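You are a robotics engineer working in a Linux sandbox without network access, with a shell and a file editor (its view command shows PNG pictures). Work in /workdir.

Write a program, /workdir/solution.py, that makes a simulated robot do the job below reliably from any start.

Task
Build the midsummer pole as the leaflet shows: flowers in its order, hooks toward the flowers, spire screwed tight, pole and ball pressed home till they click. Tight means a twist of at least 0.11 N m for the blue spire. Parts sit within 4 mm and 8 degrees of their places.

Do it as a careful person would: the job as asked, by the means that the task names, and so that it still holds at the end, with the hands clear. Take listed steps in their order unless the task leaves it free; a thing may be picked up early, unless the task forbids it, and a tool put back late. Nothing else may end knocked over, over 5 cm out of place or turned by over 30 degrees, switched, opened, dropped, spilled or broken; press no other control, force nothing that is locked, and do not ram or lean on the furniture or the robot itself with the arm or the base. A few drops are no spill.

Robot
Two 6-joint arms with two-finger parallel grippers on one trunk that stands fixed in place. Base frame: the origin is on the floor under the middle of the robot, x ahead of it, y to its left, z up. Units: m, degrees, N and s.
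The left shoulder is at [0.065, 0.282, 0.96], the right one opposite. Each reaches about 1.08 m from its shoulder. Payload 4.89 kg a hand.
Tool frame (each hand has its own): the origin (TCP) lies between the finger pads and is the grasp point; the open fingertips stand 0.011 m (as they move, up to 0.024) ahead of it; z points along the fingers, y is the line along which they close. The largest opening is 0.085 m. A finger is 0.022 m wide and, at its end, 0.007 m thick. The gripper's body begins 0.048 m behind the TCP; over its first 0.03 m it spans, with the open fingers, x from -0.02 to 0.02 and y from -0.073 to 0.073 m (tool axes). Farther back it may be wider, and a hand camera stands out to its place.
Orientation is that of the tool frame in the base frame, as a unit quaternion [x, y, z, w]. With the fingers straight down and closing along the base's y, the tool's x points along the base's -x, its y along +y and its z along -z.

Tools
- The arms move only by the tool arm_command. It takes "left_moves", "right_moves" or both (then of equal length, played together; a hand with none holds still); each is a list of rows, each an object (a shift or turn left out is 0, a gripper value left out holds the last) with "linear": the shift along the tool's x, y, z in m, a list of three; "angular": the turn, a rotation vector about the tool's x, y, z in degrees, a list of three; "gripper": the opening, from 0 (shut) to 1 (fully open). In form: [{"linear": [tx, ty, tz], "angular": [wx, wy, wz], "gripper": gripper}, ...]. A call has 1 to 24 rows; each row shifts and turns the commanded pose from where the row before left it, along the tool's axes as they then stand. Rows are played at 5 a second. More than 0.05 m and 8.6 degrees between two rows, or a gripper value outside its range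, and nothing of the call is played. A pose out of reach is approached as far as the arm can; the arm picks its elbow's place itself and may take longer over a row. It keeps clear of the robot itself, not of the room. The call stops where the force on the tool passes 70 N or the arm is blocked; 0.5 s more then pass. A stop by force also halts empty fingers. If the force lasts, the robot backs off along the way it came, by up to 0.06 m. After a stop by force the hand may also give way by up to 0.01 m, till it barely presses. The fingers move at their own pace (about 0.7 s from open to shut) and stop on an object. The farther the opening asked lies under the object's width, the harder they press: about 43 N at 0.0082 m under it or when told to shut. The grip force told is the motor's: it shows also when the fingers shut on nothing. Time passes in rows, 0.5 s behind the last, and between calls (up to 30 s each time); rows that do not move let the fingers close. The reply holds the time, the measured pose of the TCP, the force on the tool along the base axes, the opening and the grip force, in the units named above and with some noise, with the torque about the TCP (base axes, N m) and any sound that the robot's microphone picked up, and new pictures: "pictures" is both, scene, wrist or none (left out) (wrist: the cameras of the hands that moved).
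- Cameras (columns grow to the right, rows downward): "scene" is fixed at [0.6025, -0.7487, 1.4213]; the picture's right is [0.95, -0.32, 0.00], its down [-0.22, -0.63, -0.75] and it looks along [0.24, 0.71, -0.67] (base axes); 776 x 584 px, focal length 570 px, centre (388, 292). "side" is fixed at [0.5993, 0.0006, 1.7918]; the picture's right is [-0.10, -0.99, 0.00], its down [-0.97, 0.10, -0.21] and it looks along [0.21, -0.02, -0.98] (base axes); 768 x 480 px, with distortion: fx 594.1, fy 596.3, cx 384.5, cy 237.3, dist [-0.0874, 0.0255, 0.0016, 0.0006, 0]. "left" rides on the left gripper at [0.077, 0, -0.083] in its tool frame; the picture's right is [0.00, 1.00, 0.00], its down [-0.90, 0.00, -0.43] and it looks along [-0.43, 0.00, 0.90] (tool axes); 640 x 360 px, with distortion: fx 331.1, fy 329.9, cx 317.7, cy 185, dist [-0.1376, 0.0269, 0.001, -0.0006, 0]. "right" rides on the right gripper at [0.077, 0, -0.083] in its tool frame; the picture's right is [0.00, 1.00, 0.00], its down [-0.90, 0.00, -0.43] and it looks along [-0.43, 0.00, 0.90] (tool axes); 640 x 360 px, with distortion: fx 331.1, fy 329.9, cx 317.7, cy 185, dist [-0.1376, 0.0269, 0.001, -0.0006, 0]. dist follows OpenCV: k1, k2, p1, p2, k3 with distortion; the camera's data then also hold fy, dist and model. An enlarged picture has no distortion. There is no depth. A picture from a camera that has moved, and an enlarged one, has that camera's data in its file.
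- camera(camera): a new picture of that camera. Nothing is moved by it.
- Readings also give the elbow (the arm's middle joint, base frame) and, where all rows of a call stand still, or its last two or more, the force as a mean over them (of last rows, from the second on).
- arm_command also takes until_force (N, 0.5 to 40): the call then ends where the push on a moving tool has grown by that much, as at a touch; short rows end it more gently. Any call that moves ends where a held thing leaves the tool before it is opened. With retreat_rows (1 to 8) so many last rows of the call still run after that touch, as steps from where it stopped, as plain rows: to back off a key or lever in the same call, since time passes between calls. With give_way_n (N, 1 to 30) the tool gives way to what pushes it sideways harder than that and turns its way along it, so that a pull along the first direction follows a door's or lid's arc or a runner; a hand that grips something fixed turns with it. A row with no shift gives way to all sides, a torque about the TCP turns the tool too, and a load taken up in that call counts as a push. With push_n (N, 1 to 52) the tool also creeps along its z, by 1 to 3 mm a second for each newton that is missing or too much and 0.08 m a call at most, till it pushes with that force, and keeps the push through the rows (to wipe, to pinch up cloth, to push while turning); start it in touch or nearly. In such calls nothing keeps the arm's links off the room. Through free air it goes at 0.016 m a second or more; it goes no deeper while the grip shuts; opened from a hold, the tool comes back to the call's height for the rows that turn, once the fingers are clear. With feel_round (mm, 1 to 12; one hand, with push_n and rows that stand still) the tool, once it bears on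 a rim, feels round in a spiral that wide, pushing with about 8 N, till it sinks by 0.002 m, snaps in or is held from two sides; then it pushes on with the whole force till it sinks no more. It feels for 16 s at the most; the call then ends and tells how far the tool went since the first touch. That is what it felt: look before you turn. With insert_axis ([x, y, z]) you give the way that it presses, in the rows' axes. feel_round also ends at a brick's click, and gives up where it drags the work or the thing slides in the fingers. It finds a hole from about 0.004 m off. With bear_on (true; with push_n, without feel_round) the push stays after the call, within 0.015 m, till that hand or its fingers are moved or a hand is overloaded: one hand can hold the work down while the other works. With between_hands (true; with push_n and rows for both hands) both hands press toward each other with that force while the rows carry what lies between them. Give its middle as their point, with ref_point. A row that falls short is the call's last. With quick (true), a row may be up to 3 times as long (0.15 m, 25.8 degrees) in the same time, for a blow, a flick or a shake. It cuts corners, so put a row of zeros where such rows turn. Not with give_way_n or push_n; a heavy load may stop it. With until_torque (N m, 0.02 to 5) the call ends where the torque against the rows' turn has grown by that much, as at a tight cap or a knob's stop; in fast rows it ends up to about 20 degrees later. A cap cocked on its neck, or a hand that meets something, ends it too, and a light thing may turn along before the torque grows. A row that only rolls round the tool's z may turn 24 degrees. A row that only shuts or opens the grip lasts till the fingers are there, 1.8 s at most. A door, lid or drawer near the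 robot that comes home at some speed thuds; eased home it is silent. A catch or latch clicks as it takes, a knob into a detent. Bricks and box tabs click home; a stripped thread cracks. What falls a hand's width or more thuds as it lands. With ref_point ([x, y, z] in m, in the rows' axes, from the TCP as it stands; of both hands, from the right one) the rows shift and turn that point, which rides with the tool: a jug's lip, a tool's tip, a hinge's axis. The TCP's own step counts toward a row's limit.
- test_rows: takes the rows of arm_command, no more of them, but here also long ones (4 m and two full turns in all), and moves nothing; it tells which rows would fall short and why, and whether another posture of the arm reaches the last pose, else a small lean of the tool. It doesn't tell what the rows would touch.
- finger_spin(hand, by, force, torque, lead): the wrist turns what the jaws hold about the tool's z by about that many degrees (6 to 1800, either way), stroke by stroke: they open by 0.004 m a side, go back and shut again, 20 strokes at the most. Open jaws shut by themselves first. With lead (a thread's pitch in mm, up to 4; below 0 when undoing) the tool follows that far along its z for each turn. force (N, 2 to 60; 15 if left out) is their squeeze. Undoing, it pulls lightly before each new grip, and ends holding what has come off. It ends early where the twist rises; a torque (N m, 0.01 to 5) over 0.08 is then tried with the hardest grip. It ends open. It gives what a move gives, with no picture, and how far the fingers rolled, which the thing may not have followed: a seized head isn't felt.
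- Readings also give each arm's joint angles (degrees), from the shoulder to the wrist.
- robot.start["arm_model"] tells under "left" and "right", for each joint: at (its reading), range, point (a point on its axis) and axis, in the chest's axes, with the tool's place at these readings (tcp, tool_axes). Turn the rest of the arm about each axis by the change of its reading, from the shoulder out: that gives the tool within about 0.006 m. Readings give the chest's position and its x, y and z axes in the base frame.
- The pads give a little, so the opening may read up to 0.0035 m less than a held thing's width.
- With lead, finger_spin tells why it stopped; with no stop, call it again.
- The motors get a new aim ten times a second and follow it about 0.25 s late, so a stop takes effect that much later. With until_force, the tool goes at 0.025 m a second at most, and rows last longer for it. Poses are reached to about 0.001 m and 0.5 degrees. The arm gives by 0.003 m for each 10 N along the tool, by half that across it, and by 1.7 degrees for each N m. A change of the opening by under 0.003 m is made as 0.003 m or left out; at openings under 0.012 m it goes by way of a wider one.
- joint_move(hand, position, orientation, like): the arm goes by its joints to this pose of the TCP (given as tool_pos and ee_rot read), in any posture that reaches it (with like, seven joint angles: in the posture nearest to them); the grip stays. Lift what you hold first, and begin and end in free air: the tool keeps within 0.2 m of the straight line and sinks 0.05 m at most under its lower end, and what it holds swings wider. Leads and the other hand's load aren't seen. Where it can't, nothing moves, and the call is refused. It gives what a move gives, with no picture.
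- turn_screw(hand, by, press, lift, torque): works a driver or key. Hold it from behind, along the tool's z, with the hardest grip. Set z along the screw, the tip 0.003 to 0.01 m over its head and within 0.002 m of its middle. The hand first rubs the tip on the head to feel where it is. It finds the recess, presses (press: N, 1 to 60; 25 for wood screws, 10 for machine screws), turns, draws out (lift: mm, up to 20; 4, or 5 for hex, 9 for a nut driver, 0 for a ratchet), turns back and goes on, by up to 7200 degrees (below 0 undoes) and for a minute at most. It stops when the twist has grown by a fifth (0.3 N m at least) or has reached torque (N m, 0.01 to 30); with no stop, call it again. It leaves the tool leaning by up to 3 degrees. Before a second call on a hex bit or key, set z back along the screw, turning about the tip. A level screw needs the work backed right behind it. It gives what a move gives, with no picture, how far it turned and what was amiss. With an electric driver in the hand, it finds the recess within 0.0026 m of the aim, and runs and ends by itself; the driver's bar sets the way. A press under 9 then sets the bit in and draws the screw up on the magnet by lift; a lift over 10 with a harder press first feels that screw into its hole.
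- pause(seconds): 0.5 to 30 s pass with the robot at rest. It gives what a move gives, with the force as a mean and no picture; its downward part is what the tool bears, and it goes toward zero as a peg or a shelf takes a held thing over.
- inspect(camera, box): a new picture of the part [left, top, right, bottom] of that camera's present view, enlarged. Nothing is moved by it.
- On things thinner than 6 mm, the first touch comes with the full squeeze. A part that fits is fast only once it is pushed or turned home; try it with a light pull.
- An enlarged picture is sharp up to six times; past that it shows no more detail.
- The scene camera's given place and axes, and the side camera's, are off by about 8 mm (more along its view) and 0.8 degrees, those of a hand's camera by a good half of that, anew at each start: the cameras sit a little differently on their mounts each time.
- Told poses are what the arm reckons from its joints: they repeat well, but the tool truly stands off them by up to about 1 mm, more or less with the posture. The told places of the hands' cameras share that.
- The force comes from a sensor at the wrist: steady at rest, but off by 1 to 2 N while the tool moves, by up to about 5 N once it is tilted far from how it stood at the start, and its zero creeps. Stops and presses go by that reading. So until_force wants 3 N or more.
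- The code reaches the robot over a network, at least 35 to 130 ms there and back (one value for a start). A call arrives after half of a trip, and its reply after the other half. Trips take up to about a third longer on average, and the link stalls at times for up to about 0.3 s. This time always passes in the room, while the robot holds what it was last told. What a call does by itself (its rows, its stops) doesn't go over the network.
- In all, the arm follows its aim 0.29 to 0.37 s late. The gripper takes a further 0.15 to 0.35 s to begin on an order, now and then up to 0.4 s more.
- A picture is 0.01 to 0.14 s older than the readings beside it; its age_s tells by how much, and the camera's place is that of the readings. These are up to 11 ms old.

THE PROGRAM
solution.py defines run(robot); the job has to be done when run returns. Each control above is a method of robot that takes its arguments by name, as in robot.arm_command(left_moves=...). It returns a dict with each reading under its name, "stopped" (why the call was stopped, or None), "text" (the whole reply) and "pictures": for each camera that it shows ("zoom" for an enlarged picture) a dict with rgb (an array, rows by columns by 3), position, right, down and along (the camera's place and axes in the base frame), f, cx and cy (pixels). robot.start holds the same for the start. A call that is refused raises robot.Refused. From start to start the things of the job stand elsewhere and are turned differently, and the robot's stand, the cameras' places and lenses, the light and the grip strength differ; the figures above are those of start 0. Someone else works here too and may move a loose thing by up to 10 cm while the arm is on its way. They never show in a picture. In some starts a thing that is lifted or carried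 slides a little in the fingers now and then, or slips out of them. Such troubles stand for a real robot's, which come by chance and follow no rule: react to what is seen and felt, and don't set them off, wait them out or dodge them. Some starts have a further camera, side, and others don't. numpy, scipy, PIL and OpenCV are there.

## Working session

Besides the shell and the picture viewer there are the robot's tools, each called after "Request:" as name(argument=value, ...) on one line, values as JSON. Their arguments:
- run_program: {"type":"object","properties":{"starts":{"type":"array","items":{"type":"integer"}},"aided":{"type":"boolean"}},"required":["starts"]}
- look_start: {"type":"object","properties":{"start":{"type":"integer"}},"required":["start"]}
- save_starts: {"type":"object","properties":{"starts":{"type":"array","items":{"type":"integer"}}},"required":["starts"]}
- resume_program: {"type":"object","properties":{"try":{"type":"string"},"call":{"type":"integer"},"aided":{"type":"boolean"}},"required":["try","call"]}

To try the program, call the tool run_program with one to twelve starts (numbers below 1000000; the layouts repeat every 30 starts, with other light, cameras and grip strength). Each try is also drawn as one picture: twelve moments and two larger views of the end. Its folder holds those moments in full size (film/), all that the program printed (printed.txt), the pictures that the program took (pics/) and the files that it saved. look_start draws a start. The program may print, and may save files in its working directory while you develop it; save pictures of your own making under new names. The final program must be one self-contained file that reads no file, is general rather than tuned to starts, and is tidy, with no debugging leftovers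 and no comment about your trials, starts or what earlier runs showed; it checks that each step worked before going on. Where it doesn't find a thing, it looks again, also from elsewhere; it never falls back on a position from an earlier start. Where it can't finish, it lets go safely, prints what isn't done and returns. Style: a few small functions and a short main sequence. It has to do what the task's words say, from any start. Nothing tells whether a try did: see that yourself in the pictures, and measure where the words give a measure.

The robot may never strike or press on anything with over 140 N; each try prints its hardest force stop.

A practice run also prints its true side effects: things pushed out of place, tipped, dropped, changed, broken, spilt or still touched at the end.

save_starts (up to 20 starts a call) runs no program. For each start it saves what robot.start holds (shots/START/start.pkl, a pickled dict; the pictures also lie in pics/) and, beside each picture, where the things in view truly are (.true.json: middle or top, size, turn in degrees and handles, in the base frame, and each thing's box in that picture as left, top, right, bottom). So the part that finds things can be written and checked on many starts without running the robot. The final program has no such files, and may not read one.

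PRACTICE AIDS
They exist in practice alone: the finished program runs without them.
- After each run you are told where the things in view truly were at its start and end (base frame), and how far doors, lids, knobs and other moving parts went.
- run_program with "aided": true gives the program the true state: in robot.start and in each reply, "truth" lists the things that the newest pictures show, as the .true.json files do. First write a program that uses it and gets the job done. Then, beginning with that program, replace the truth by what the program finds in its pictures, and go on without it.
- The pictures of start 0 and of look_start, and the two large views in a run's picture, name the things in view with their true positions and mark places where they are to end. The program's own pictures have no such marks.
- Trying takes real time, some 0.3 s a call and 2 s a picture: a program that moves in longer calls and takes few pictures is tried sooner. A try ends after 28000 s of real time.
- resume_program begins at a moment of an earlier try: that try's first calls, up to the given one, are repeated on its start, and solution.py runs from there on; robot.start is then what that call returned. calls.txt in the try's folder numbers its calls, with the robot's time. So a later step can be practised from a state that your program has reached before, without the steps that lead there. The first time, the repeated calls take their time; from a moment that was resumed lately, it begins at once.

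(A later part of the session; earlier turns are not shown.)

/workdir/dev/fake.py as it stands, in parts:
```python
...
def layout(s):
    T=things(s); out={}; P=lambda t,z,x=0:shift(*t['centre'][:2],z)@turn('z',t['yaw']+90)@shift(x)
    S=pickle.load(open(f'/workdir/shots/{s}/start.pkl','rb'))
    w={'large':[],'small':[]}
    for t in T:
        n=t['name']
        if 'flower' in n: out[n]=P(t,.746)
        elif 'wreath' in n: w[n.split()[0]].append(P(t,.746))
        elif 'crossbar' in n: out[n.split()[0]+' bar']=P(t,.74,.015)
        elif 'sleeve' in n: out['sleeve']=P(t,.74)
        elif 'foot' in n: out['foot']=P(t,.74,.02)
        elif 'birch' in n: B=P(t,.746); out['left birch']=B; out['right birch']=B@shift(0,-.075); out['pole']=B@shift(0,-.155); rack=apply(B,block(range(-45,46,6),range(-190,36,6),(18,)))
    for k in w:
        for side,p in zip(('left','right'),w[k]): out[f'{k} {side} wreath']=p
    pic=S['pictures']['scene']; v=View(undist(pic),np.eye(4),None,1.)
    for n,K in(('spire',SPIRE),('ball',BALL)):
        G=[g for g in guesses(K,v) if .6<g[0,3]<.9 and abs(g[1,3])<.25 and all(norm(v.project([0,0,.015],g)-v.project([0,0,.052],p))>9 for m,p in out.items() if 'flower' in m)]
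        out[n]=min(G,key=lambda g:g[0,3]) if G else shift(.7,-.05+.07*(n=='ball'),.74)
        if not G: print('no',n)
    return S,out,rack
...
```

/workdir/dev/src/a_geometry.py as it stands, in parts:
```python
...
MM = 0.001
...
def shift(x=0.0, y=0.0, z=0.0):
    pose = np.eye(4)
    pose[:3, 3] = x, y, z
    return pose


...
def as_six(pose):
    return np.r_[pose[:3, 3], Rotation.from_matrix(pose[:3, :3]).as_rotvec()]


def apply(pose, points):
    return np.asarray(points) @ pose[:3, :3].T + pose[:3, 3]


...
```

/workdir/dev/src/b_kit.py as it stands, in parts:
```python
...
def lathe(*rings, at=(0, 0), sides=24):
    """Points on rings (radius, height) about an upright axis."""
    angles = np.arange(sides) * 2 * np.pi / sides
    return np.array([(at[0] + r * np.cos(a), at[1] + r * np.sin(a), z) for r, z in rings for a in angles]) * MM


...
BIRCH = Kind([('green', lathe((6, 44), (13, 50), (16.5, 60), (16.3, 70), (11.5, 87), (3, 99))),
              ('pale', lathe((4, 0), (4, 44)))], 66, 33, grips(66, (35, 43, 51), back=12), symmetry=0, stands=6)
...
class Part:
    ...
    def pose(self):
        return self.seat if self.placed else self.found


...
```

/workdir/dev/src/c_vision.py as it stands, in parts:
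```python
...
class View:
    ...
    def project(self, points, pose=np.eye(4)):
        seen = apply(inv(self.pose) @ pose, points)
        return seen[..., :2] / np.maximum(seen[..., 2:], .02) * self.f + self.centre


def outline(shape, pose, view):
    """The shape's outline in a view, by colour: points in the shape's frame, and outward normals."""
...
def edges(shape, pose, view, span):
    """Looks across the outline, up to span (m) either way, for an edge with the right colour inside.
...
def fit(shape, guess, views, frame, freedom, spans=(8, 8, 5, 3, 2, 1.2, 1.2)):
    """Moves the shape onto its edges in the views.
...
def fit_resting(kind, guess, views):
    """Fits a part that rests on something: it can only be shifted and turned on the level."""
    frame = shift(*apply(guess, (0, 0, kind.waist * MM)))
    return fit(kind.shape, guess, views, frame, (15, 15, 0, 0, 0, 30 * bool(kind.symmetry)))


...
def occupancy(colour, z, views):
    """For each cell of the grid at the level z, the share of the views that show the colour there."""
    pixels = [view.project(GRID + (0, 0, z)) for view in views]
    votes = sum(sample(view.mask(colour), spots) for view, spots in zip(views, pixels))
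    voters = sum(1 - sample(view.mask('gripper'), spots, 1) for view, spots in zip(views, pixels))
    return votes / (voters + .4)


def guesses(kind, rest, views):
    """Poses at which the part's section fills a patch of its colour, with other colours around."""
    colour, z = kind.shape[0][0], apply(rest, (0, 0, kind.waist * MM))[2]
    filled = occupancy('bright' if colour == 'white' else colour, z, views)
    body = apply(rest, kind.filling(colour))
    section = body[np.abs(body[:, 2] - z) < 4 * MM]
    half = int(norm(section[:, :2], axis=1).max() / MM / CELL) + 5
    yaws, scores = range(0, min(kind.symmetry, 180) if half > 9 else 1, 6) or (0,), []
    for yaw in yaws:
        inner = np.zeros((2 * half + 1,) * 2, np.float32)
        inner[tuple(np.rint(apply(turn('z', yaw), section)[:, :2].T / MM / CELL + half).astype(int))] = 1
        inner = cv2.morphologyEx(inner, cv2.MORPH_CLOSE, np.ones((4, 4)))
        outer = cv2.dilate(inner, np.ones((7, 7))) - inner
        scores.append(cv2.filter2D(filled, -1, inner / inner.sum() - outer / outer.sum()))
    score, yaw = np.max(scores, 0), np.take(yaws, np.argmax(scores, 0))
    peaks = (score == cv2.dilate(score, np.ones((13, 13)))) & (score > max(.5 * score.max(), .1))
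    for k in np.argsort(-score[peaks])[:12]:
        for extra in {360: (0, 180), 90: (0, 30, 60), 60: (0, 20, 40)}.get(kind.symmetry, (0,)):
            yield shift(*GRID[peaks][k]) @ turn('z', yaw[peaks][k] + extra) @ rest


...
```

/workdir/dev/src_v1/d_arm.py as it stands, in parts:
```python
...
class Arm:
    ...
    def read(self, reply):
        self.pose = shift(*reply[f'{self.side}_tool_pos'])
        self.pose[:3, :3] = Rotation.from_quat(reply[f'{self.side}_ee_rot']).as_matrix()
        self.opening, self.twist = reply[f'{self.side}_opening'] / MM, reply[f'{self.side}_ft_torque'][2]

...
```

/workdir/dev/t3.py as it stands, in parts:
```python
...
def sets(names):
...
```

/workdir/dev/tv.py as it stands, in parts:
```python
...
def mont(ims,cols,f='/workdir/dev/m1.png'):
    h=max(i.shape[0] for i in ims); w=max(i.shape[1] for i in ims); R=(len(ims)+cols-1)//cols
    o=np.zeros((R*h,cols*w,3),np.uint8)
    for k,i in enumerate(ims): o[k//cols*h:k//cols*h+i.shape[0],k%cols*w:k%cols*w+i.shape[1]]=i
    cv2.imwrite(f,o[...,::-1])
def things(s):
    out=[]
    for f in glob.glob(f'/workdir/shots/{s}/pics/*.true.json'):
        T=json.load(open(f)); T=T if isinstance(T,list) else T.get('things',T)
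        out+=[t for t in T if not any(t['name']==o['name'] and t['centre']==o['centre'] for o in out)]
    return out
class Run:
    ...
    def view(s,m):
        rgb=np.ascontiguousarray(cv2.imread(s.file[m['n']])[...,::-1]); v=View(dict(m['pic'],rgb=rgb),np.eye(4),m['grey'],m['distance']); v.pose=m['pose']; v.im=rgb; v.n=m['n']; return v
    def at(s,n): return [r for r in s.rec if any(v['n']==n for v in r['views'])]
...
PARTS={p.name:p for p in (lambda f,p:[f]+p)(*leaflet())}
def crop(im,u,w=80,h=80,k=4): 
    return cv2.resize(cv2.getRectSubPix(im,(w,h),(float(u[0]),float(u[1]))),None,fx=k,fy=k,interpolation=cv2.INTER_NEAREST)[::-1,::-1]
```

View /workdir/dev/m1.png

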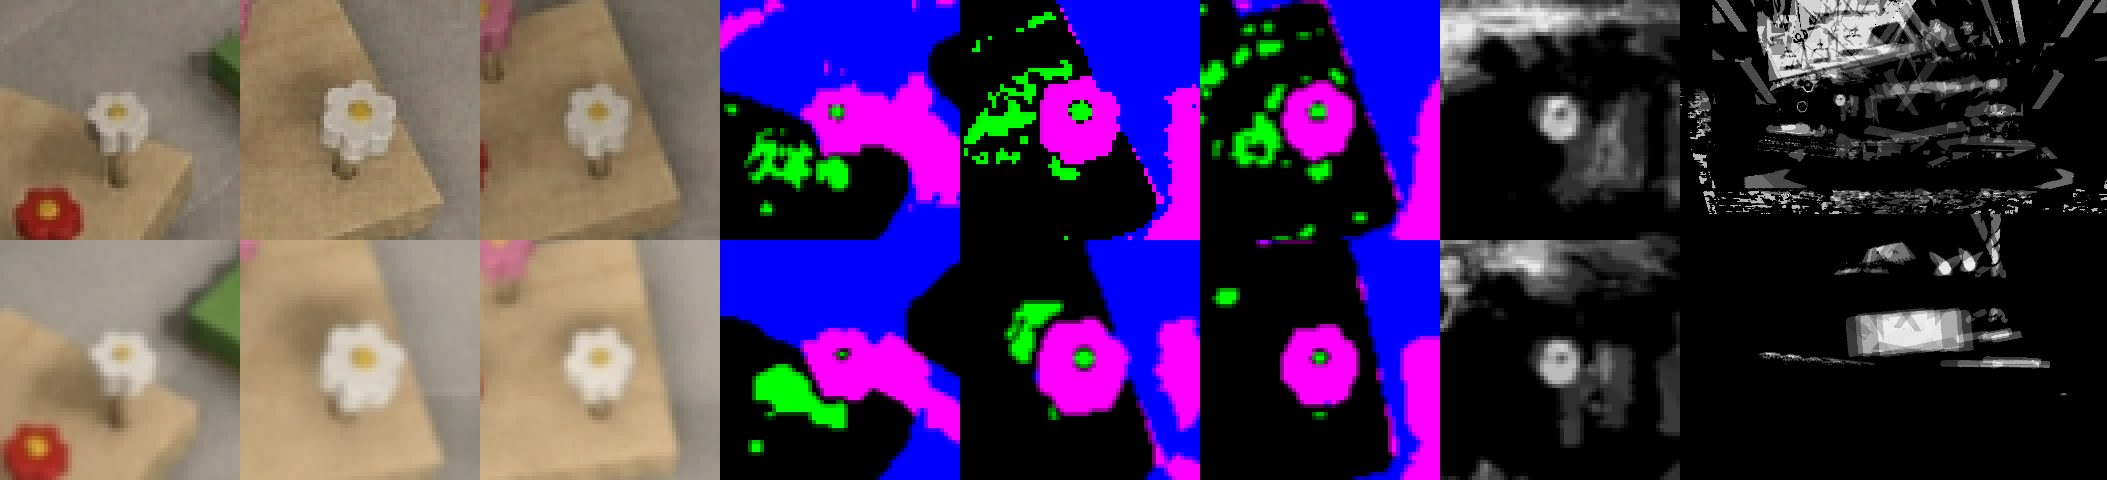

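```bash
cd /workdir/dev; export OMP_NUM_THREADS=1; cat > t5.py <<'EOF'
exec(open('/workdir/dev/t3.py').read())
n,s,V=next(sets(['020_start3']))
for name in('white flower','left birch'):
    K=PARTS[name].kind
    print([t['centre'] for t in things(s) if name.split()[-1] in t['name'] and (K is BIRCH or 'white' in t['name'])])
    for g in list(guesses(K,shift(z=.746),V))[::3 if K is not BIRCH else 1]:
        m=fit_resting(K,g,V); print(g[:2,3]*1000,m.pose[:2,3]*1000,m.matched,m.looked)
EOF
python t5.py
```

```text
[[0.881, 0.159, 0.775]]
[561. 203.] [561. 203.] [0 0 0 0 0 0] [ 38   0 114  55   0  14]
[1089.  395.] [1089.57  389.32] [20  0  0  0  0  0] [133 110  13   0   0   0]
[636. 569.] [633.73 573.05] [ 0  0 10  0  0  0] [  0   0 116  16   0   0]
[1128. -376.] [1128. -376.] [0 0 0 0 0 0] [  0   0   0  22 109   0]
[ 540. -259.] [ 540. -259.] [0 0 0 0 0 0] [36  0 32 69  0 51]
[708. 587.] [708. 587.] [0 0 0 0 0 0] [  0   0 138   0   0   0]
[591. 320.] [593.68 326.89] [0 0 3 0 0 0] [ 32   0 130  54   0   0]
[792. 323.] [791.87 325.51] [15 11 14  0  0  0] [112 128 107   0   0   0]
[780. 572.] [781.13 572.51] [0 0 1 0 0 0] [  0  98 157   0   0   0]
[ 621. -640.] [ 620.67 -646.58] [ 0  0  0  0  0 21] [  7   0   0   0   0 107]
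[540. 170.] [538.03 166.9 ] [2 0 0 0 0 0] [134   0   0  52   0  67]
[684. 563.] [683.03 555.14] [ 0  0 12  0  0  0] [  0   0 173   0   0   0]
[[1.02, -0.155, 0.796]]
[1020. -235.] [1030.88 -229.54] [ 2 76 55 62 74 36] [ 25 134 105 125 126  78]
[1008. -163.] [1013.59 -159.56] [10  8  8 25 30 13] [ 64 178  32 123 117  95]
[1047. -310.] [1047.48 -309.34] [ 0  0  3 15 23  5] [  0  16  97 129 125  63]
[ 729. -316.] [ 727.27 -320.06] [21  0  6 43  0  8] [136   0  15 117  59  93]
[ 729. -430.] [ 731.27 -429.7 ] [ 6  0  0 13 15 14] [ 83   0   0 107  78 117]
[ 813. -310.] [ 814.73 -308.62] [ 0  0  8 22  4  8] [ 14   0  69 118 111 100]
[ 816. -337.] [ 819.43 -334.19] [ 0  0  0 15 14 12] [  3   0  31 119 108 105]
[1116. -310.] [1111.44 -309.44] [ 0 17  0 19 20  0] [  0  90   0  66 125   0]
[ 732. -364.] [ 733.71 -362.11] [10  0  0 24 14 22] [109   0   0 111  76  98]
[1068.   26.] [1067.6    26.01] [21 14  6 16 41  0] [116  99  37  66 159   0]
[753. 365.] [751.25 367.15] [15 27  8  5  0  0] [116 158 126  34   0   0]
[ 882. -307.] [ 883.5  -305.35] [ 0  0  6  5 15 20] [  5   0 108 121 116 111]
```

```bash
cd /workdir/dev; export OMP_NUM_THREADS=1; python - <<'EOF'
p='src/c_vision.py'; s=open(p).read()
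s=s.replace("votes / (voters + .4)","votes / (voters + 2)").replace("cv2.MORPH_CLOSE, np.ones((4, 4)))","cv2.MORPH_CLOSE, np.ones((3, 3)))")
s=s.replace("return fit(kind.shape, guess, views, frame, (15, 15, 0, 0, 0, 30 * bool(kind.symmetry)))","return fit(kind.shape, guess, views, frame, (15, 15, 0, 0, 0, 30 * bool(kind.symmetry)), (14, 9, 6, 3, 2, 1.2, 1.2))")
s=s.replace("max(.5 * score.max(), .1)","max(.4 * score.max(), .05)")
open(p,'w').write(s)
EOF
python t3.py 020_start1 020_start3 020_start2 019_start{1,2,3} & python t3.py 019_start{4,5,6} > /tmp/o2; wait; cat /tmp/o2
```

```text
020_start1 6 13.5  foot[81@1 38@1 19] white [55@1 17 11] blue f[66@0] yellow[64@0 12] pink f[61@0] red fl[65@1] purple[63@1] orange[67@1] left b[66 63@1 25] pole[67(977,-404) 19 16] long b[67@1 51 34] sleeve[89@1 46 44] short [90@1 49 49] spire[67(673,-70)] ball[82(683,16)] large [80@0 74@1 72] small [90@1 87@1 66]
020_start3 6 13.7  foot[79@1 16 15] white [51@1 18 11] blue f[59@0] yellow[68@1] pink f[56@1] red fl[59@1 3] purple[64@1] orange[71@2] left b[52 48@1 18] pole[69(1047,-308) 12 7] long b[70@1 40 28] sleeve[85@2 34 32] short [85@1 58 55] spire[55(684,-135)] ball[55(706,89) 34] large [79@1 77@1 57] small [84@0 80@0 56]
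020_start2 6 12.5  foot[80@2 37@2 18] white [65@2 15 13] blue f[60@2] yellow[79@2] pink f[61@2] red fl[72@2] purple[74@2] orange[66@2] left b[64 61@2 25] pole[59(977,-416) 22 10] long b[68@1 48 45] sleeve[94@1 30 29] short [89@1 51 51] spire[69(696,-58)] ball[73(688,31) 35] large [73@2 67@2 54] small [76@2 75@2 60]
019_start1 3 7.7  foot[65@0 35 34@0] white [50@1 27 20] blue f[65@0 18 18] yellow[73@1 20 18] pink f[60@0] red fl[63@1 21] purple[69@1] orange[72@1] left b[52 46@3 26] pole[63(982,-403) 24 17] long b[71@1 28 24] sleeve[80@1 31 29] short [92@2 52 48] spire[68(673,-70) 3] ball[67(683,18) 16] large [81@0 71@1 40@27] small [77@0 70 70]
019_start2 3 7.3  foot[49@2 27 25@1] white [63@1 19 17] blue f[65@2 15 14] yellow[83@4 18] pink f[63@2] red fl[75@2 13 10] purple[66@3] orange[69@3] left b[22 22 19@7] pole[29(943,-405) 17 15] long b[51@1 43 35] sleeve[83@1 39 26] short [90@1 41 40] spire[48(693,-56)] ball[59(851,384) 51] large [83@5 77@4 43] small [86@4 83@3 72]
019_start3 3 7.0  foot[61@2 34@2 11] white [49@2 18 15] blue f[60@2 19] yellow[68@1 19] pink f[58@2] red fl[60@2] purple[64@2] orange[68@1] left b[28@4 19 16] pole[51(1042,-304) 21 13] long b[65@1 25 25] sleeve[65@3 42 27] short [76@2 50 49] spire[49(681,-138) 17 14] ball[47(705,85) 21] large [62@3 47 26] small [62@2 60@2 49]
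019_start4 3 7.9  foot[61@1 36 34@1] white [25 15 11] blue f[53@0 20 12] yellow[62@1 17 12] pink f[48@1] red fl[56@1] purple[55@0] orange[64@1] left b[67 66@1 26] pole[21(887,-430) 15 9] long b[57@1 32 30] sleeve[70 68@2 30] short [69@1 48 39] spire[60(711,-110)] ball[56(710,92) 26 22] large [75@2 63 56] small [82@1 82@1 52]
019_start5 3 7.3  foot[67@4 34@4 6] white [68@1 21 13] blue f[67@1 15 13] yellow[78@0 12 7] pink f[60@2] red fl[68@1 26 17] purple[68@1] orange[73@1] left b[45 44@4 25] pole[64(1031,-407) 22 13] long b[58@2 46 31] sleeve[87@2 34 28] short [83@1 46 43] spire[59(727,-39)] ball[62(755,22) 29] large [71@3 70@1 49] small [77@2 70@2 56]
019_start6 3 7.0  foot[62@2 33 32@1] white [62@1 20 19] blue f[65@2 21 12] yellow[74@1 10 9] pink f[63@1] red fl[63@1] purple[68@1] orange[71@1] left b[55 50@4 24] pole[20(810,-286) 18 16] long b[65@1 34 30] sleeve[86@2 30 23] short [80@2 49 48] spire[57(724,-126)] ball[64(731,-21) 22] large [42 38 35] small [73@3 65 62@1]
```

```bash
cd /workdir/dev; export OMP_NUM_THREADS=1; cat > t6.py <<'EOF'
exec(open('/workdir/dev/tv.py').read())
R=Run(sys.argv[1]); ims=[]
for r in R.rec:
    if r['what']!='measure': continue
    p=PARTS[r['part']]; K=p.kind; V=[R.view(m) for m in r['views']]; spot=apply(r['seat'],(0,0,K.depth*MM))
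    m=fit(p.parent.kind.shape,r['parent'],V,shift(*spot),(8,8,0,0,0,5)); par=m.pose; seat=par@inv(r['parent'])@r['seat']; o=f"{r['part'][:8]} {V[0].n} parent {m.share:.2f}"
    for v in V:
        s=fit(p.parent.kind.shape,par,[v],shift(*spot-v.pose[:3,3])@v.pose,(2,2,0,0,0,0),(3,2,1.2,1.2)); v.pose=par@inv(s.pose)@v.pose
    for spans in((8,8,5,3,2,1.2,1.2),(3,3,2,1.2,1.2)):
        g=r['guess']; m=fit(K.shape,g,V,g@shift(z=K.waist*MM),(8,8,8,10,10,10*bool(K.symmetry)),spans)
        o+=f" | {(m.pose-seat)[:3,3]*1000} {np.degrees(as_six(m.pose@inv(seat))[3:])} {m.share:.2f} {m.matched}"
    print(o)
    if len(sys.argv)>2 and str(V[0].n) in sys.argv[2:]:
        for v in V:
            u=v.project((0,0,.03),m.pose); im=cv2.resize(v.im,None,fx=3,fy=3,interpolation=cv2.INTER_CUBIC)
            for c,pts,n in outline(K.shape,m.pose,v):
                for w in v.project(pts,m.pose): cv2.circle(im,tuple(np.int32((w*3+1)*16).tolist()),14,(255,0,255),-1,cv2.LINE_AA,4)
            ims.append(crop(im,u*3,300,700,1))
if ims: mont(ims,6)
EOF
python t6.py 020_start2 59 99 114
```

```text
white fl 59 parent 0.93 | [ 0.01 -0.95 27.39] [-0.64  0.54  3.17] 0.59 [79 37] | [-0.04 -0.95 27.67] [-0.72  0.67 -2.46] 0.57 [76 38]
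white fl 62 parent 0.86 | [ 0.56 -1.07 25.1 ] [2.55 6.2  0.25] 0.65 [69 45] | [-0.69  0.22 27.38] [ 0.13  2.09 -0.54] 0.46 [69  9]
white fl 69 parent 0.90 | [-0.23 -0.33  0.57] [-0.45 -0.81 -1.47] 0.58 [80 61  0] | [-0.2  -0.35  0.6 ] [-0.48 -0.87 -1.4 ] 0.58 [80 61  0]
blue flo 80 parent 0.57 | [-0.82  2.61 28.69] [ 0.4   0.19 -2.89] 0.62 [68 60] | [-0.93  2.78 29.61] [0.89 0.45 1.65] 0.64 [65 70]
blue flo 86 parent 0.79 | [0.64 0.52 0.67] [ 0.24 -1.29  0.23] 0.51 [52 58  0] | [0.4  0.48 0.68] [ 0.23 -1.01  0.31] 0.54 [54 64  0]
yellow f 99 parent 0.65 | [-0.9   0.7  28.87] [-0.26  0.2   0.24] 0.52 [77 30  0] | [-1.11  0.48 28.89] [-0.49  0.45  0.55] 0.53 [79 30  0]
left bir 111 parent 0.68 | [ 0.19  3.95 31.41] [0.9  0.28 0.05] 0.45 [51 53] | [ 0.25  3.68 29.66] [0.22 0.11 0.05] 0.45 [53 53]
left bir 114 parent 0.66 | [ 0.53 -1.29 27.21] [-2.27 -0.65  0.  ] 0.54 [70 53] | [ 0.4  -0.56 28.61] [-0.38 -0.33  0.  ] 0.56 [70 54]
left bir 121 parent 0.70 | [-0.06  0.22  2.07] [ 2.06 -3.46 -0.17] 0.63 [ 85  71   0  43  91   7   0 124  77  80  92  84  16  95  80] | [ 0.15 -0.04  2.14] [ 1.82 -3.57 -0.17] 0.63 [ 86  72   0  44  93   6   0 124  80  77  92  85  16  96  82]
```

View /workdir/dev/m1.png

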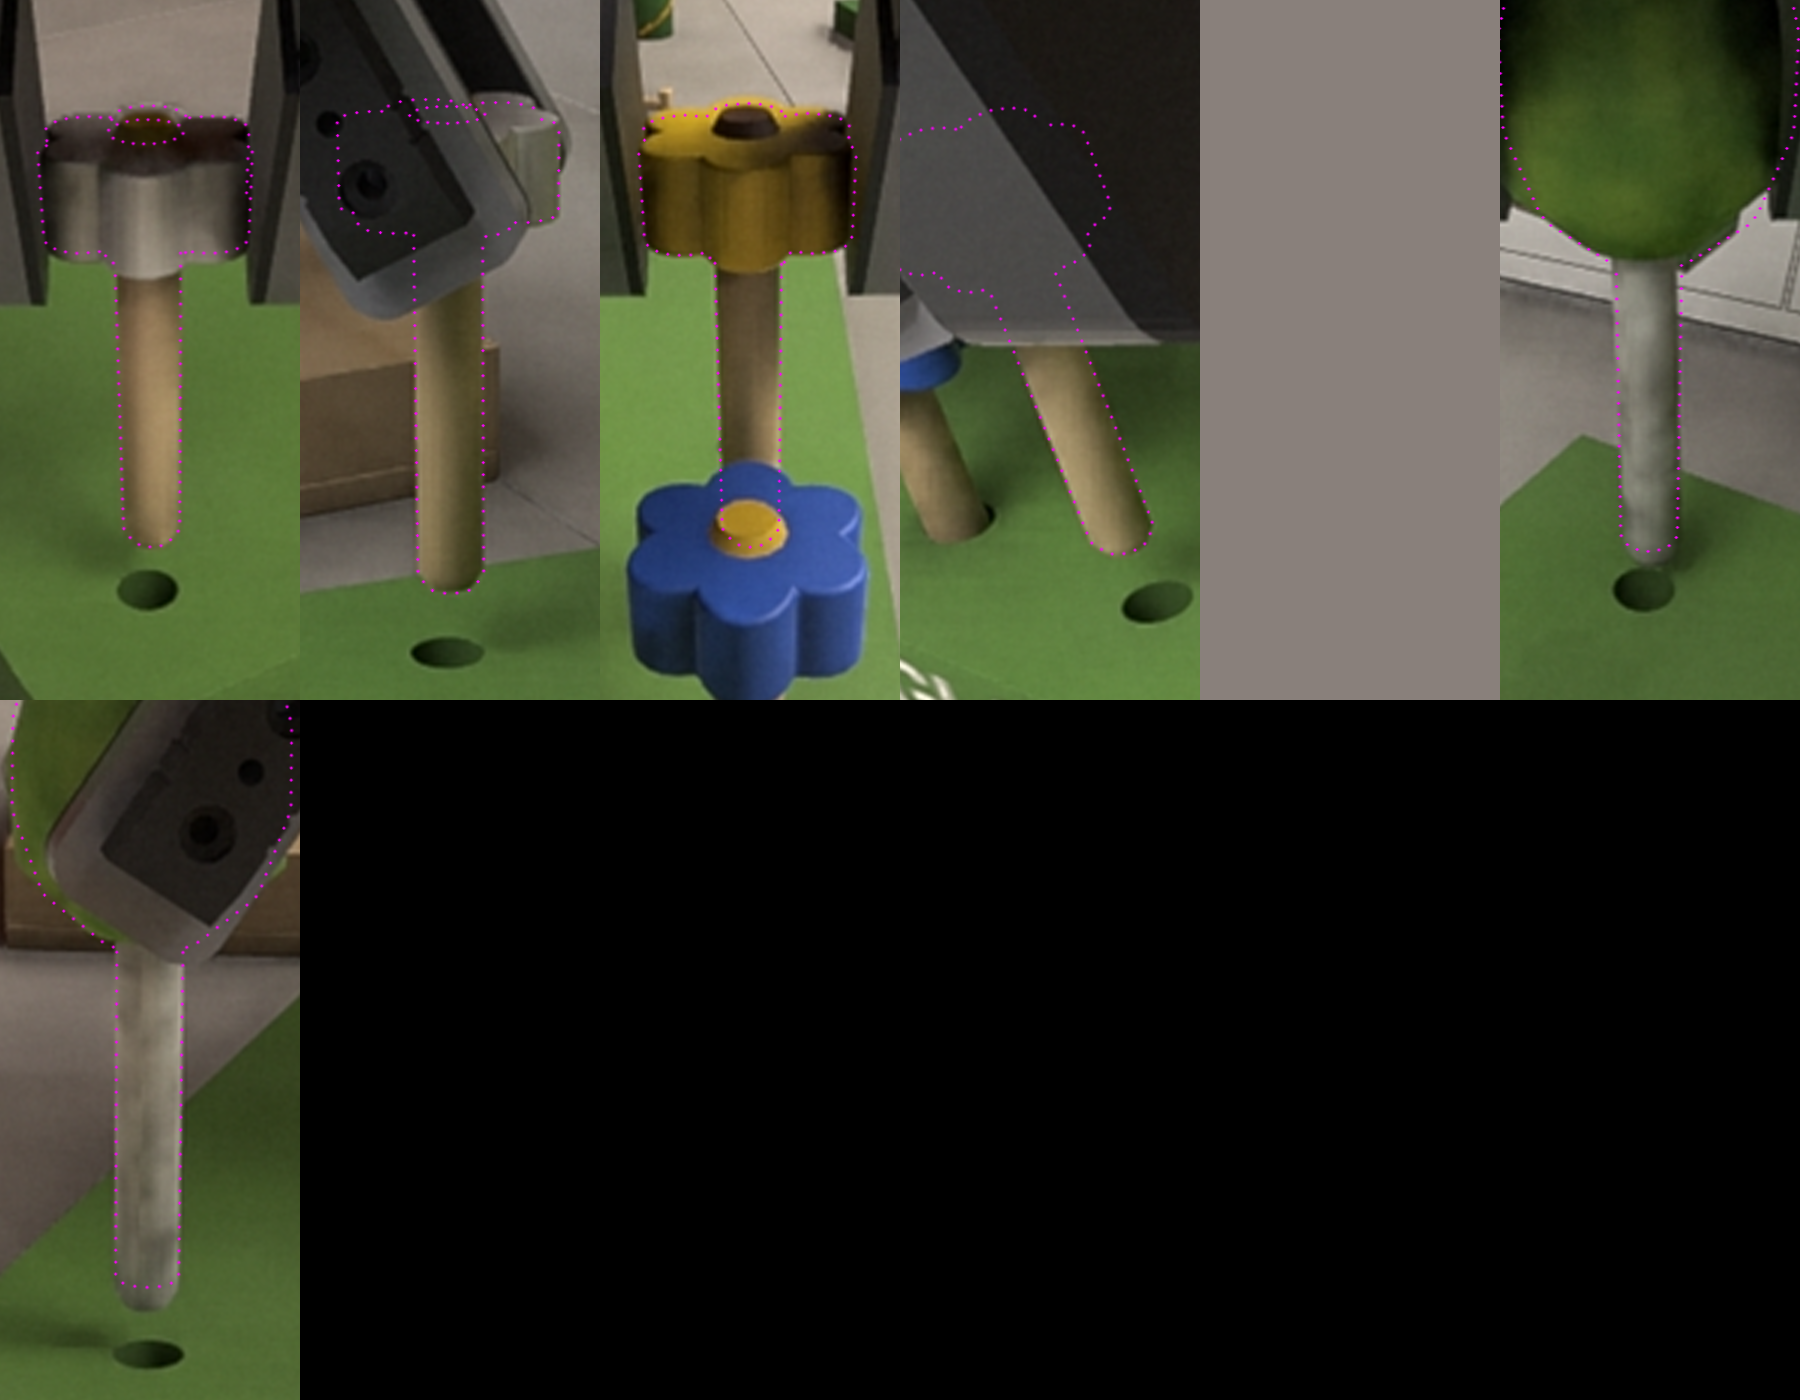

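```bash
cd /workdir/dev; export OMP_NUM_THREADS=1; cat > t7.py <<'EOF'
exec(open('/workdir/dev/tv.py').read())
R=Run('020_start2')
def prof(make,x0,cases,prior=1.):
    x=np.array(x0,float); poses=[c[0] for c in cases]
    for it,span in enumerate((4,4,3,2,1.5,1.5)):
        sh=make(x); poses=[fit(sh,P,c[1],P@shift(z=.02),c[2],(span,span)).pose for P,c in zip(poses,cases)]
        E=[[edges(sh,P,v,span*MM) for v in c[1]] for P,c in zip(poses,cases)]
        def err(y):
            sh=make(y); o=[]
            for P,c,e in zip(poses,cases,E):
                for v,(pts,n,px,_) in zip(c[1],e):
                    d=np.min([np.abs([cv2.pointPolygonTest(cv2.convexHull(np.float32(v.project(cl,P))),tuple(map(float,u)),True) for u in px]) for col,cl in sh],0) if len(px) else []
                    o+=list(np.multiply(d,v.pixel/MM))
            return np.r_[o,(y-x0)*.15*prior]
        x=least_squares(err,x,loss='cauchy',f_scale=.4,diff_step=None,x_scale=1,max_nfev=6,jac=lambda y:np.transpose([(err(y+.1*e)-err(y-.1*e))/.2 for e in np.eye(len(y))])).x
    print(x); return make(x),poses
def show(sh,poses,cases,z):
    o=[]
    for P,c in zip(poses,cases):
        for v in c[1]:
            k=max(1,min(4,int(round(v.pixel/.00016)))); im=cv2.resize(v.im,None,fx=k,fy=k,interpolation=cv2.INTER_CUBIC)
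            for col,pts,n in outline(sh,P,v):
                for w in v.project(pts,P): cv2.circle(im,tuple(np.int32((w*k+(k-1)/2)*16).tolist()),14,(255,0,255),-1,cv2.LINE_AA,4)
            o.append(crop(im,v.project((0,0,z),P)*k,240,480,1))
    return o
if sys.argv[0].endswith('t7.py'):
    r=R.at(121)[0]; q=R.at(104)[0]; ims=[]
    cases=[(r['seat'],[R.view(m) for m in r['views'][:2]],(3,3,0,4,4,0)),(q['pose'],[R.v(104)],(3,3,0,0,0,0))]
    S={x['name']:x for x in R.rec[::-1] if x['what']=='search'}; cal=[R.view(m) for x in R.rec if x['what']=='cal' for m in x['views'][:3]]
    g=R.at(4)[-1]; 
    for x in R.rec:
        if x['what']=='search' and x['name']=='pole' and x['views'][0]['n']>120: cases.append((S['right birch']['pose'],[R.view(m) for m in x['views'][3:]],(5,5,0,0,0,0)))
    zs=(50,54,60,68,76,86,95)
    mk=lambda x:[('green',lathe((x[0],x[1]),*zip(x[2:9],zs),(2,x[9]))),('pale',lathe((3,0),(4,1.5),(4,48)))]
    sh,P=prof(mk,[5,47,10,13,15.5,16.5,16,13,8,103],cases); ims+=show(sh,P,cases,.055)[:8]
    mont(ims,8)
EOF
python t7.py; python - <<'EOF'
import pickle
for r in ('016_start0','017_start0','018_start0','019_start1'):
    import os,glob
    print(r,[os.path.basename(f) for f in glob.glob(f'/workdir/runs/{r}/*.pkl')])
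L=pickle.load(open('/workdir/runs/019_start1/log.pkl','rb')); print([(e['tag'],e['hand'][0]) for e in L])
EOF
```

```text
016_start0 ['log.pkl']
017_start0 ['log.pkl']
018_start0 []
019_start1 ['log.pkl']
[('over', 'r'), ('over', 'l'), ('leaflet', 'l'), ('foot', 'l'), ('foot', 'l'), ('foot', 'l'), ('flowers', 'l'), ('wreaths', 'l'), ('foot', 'r'), ('foot', 'r'), ('foot', 'r'), ('ball', 'r'), ('birch', 'r'), ('bars', 'r')]Traceback (most recent call last):
  File "/workdir/dev/t7.py", line 28, in <module>
    cases=[(r['seat'],[R.view(m) for m in r['views'][:2]],(3,3,0,4,4,0)),(q['pose'],[R.v(104)],(3,3,0,0,0,0))]
                                                                          ~^^^^^^^^
KeyError: 'pose'
```

View /workdir/dev/m1.png

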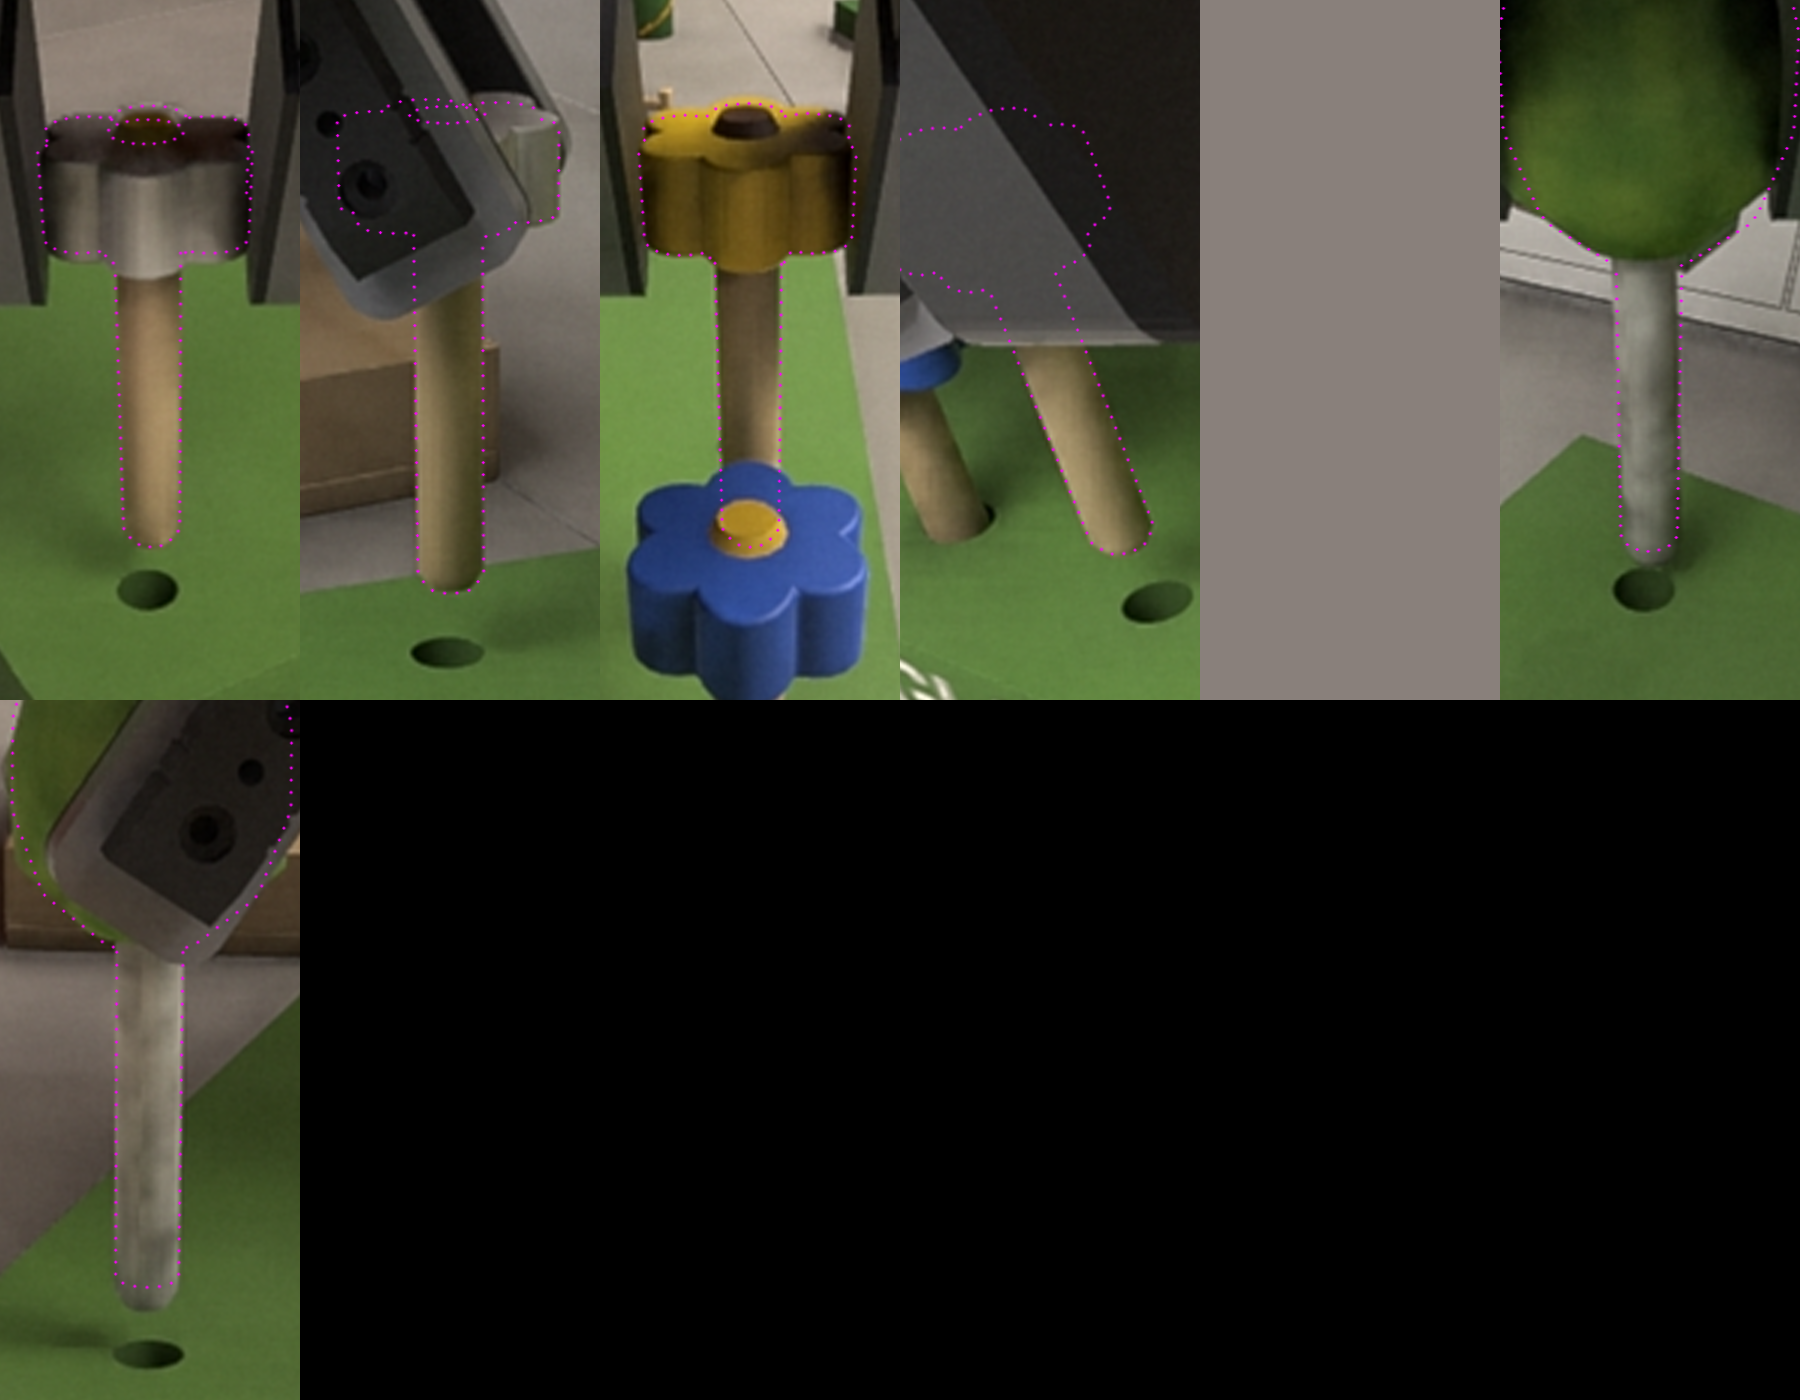

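```bash
cd /workdir/dev; export OMP_NUM_THREADS=1; sed -i "s/q=R.at(104)\[0\]/q=R.at(104)[-1]/" t7.py; python t7.py
```

```text
[  4.41  48.12   7.74  12.28  16.35  16.96  15.47  12.77   7.28 100.43]
```

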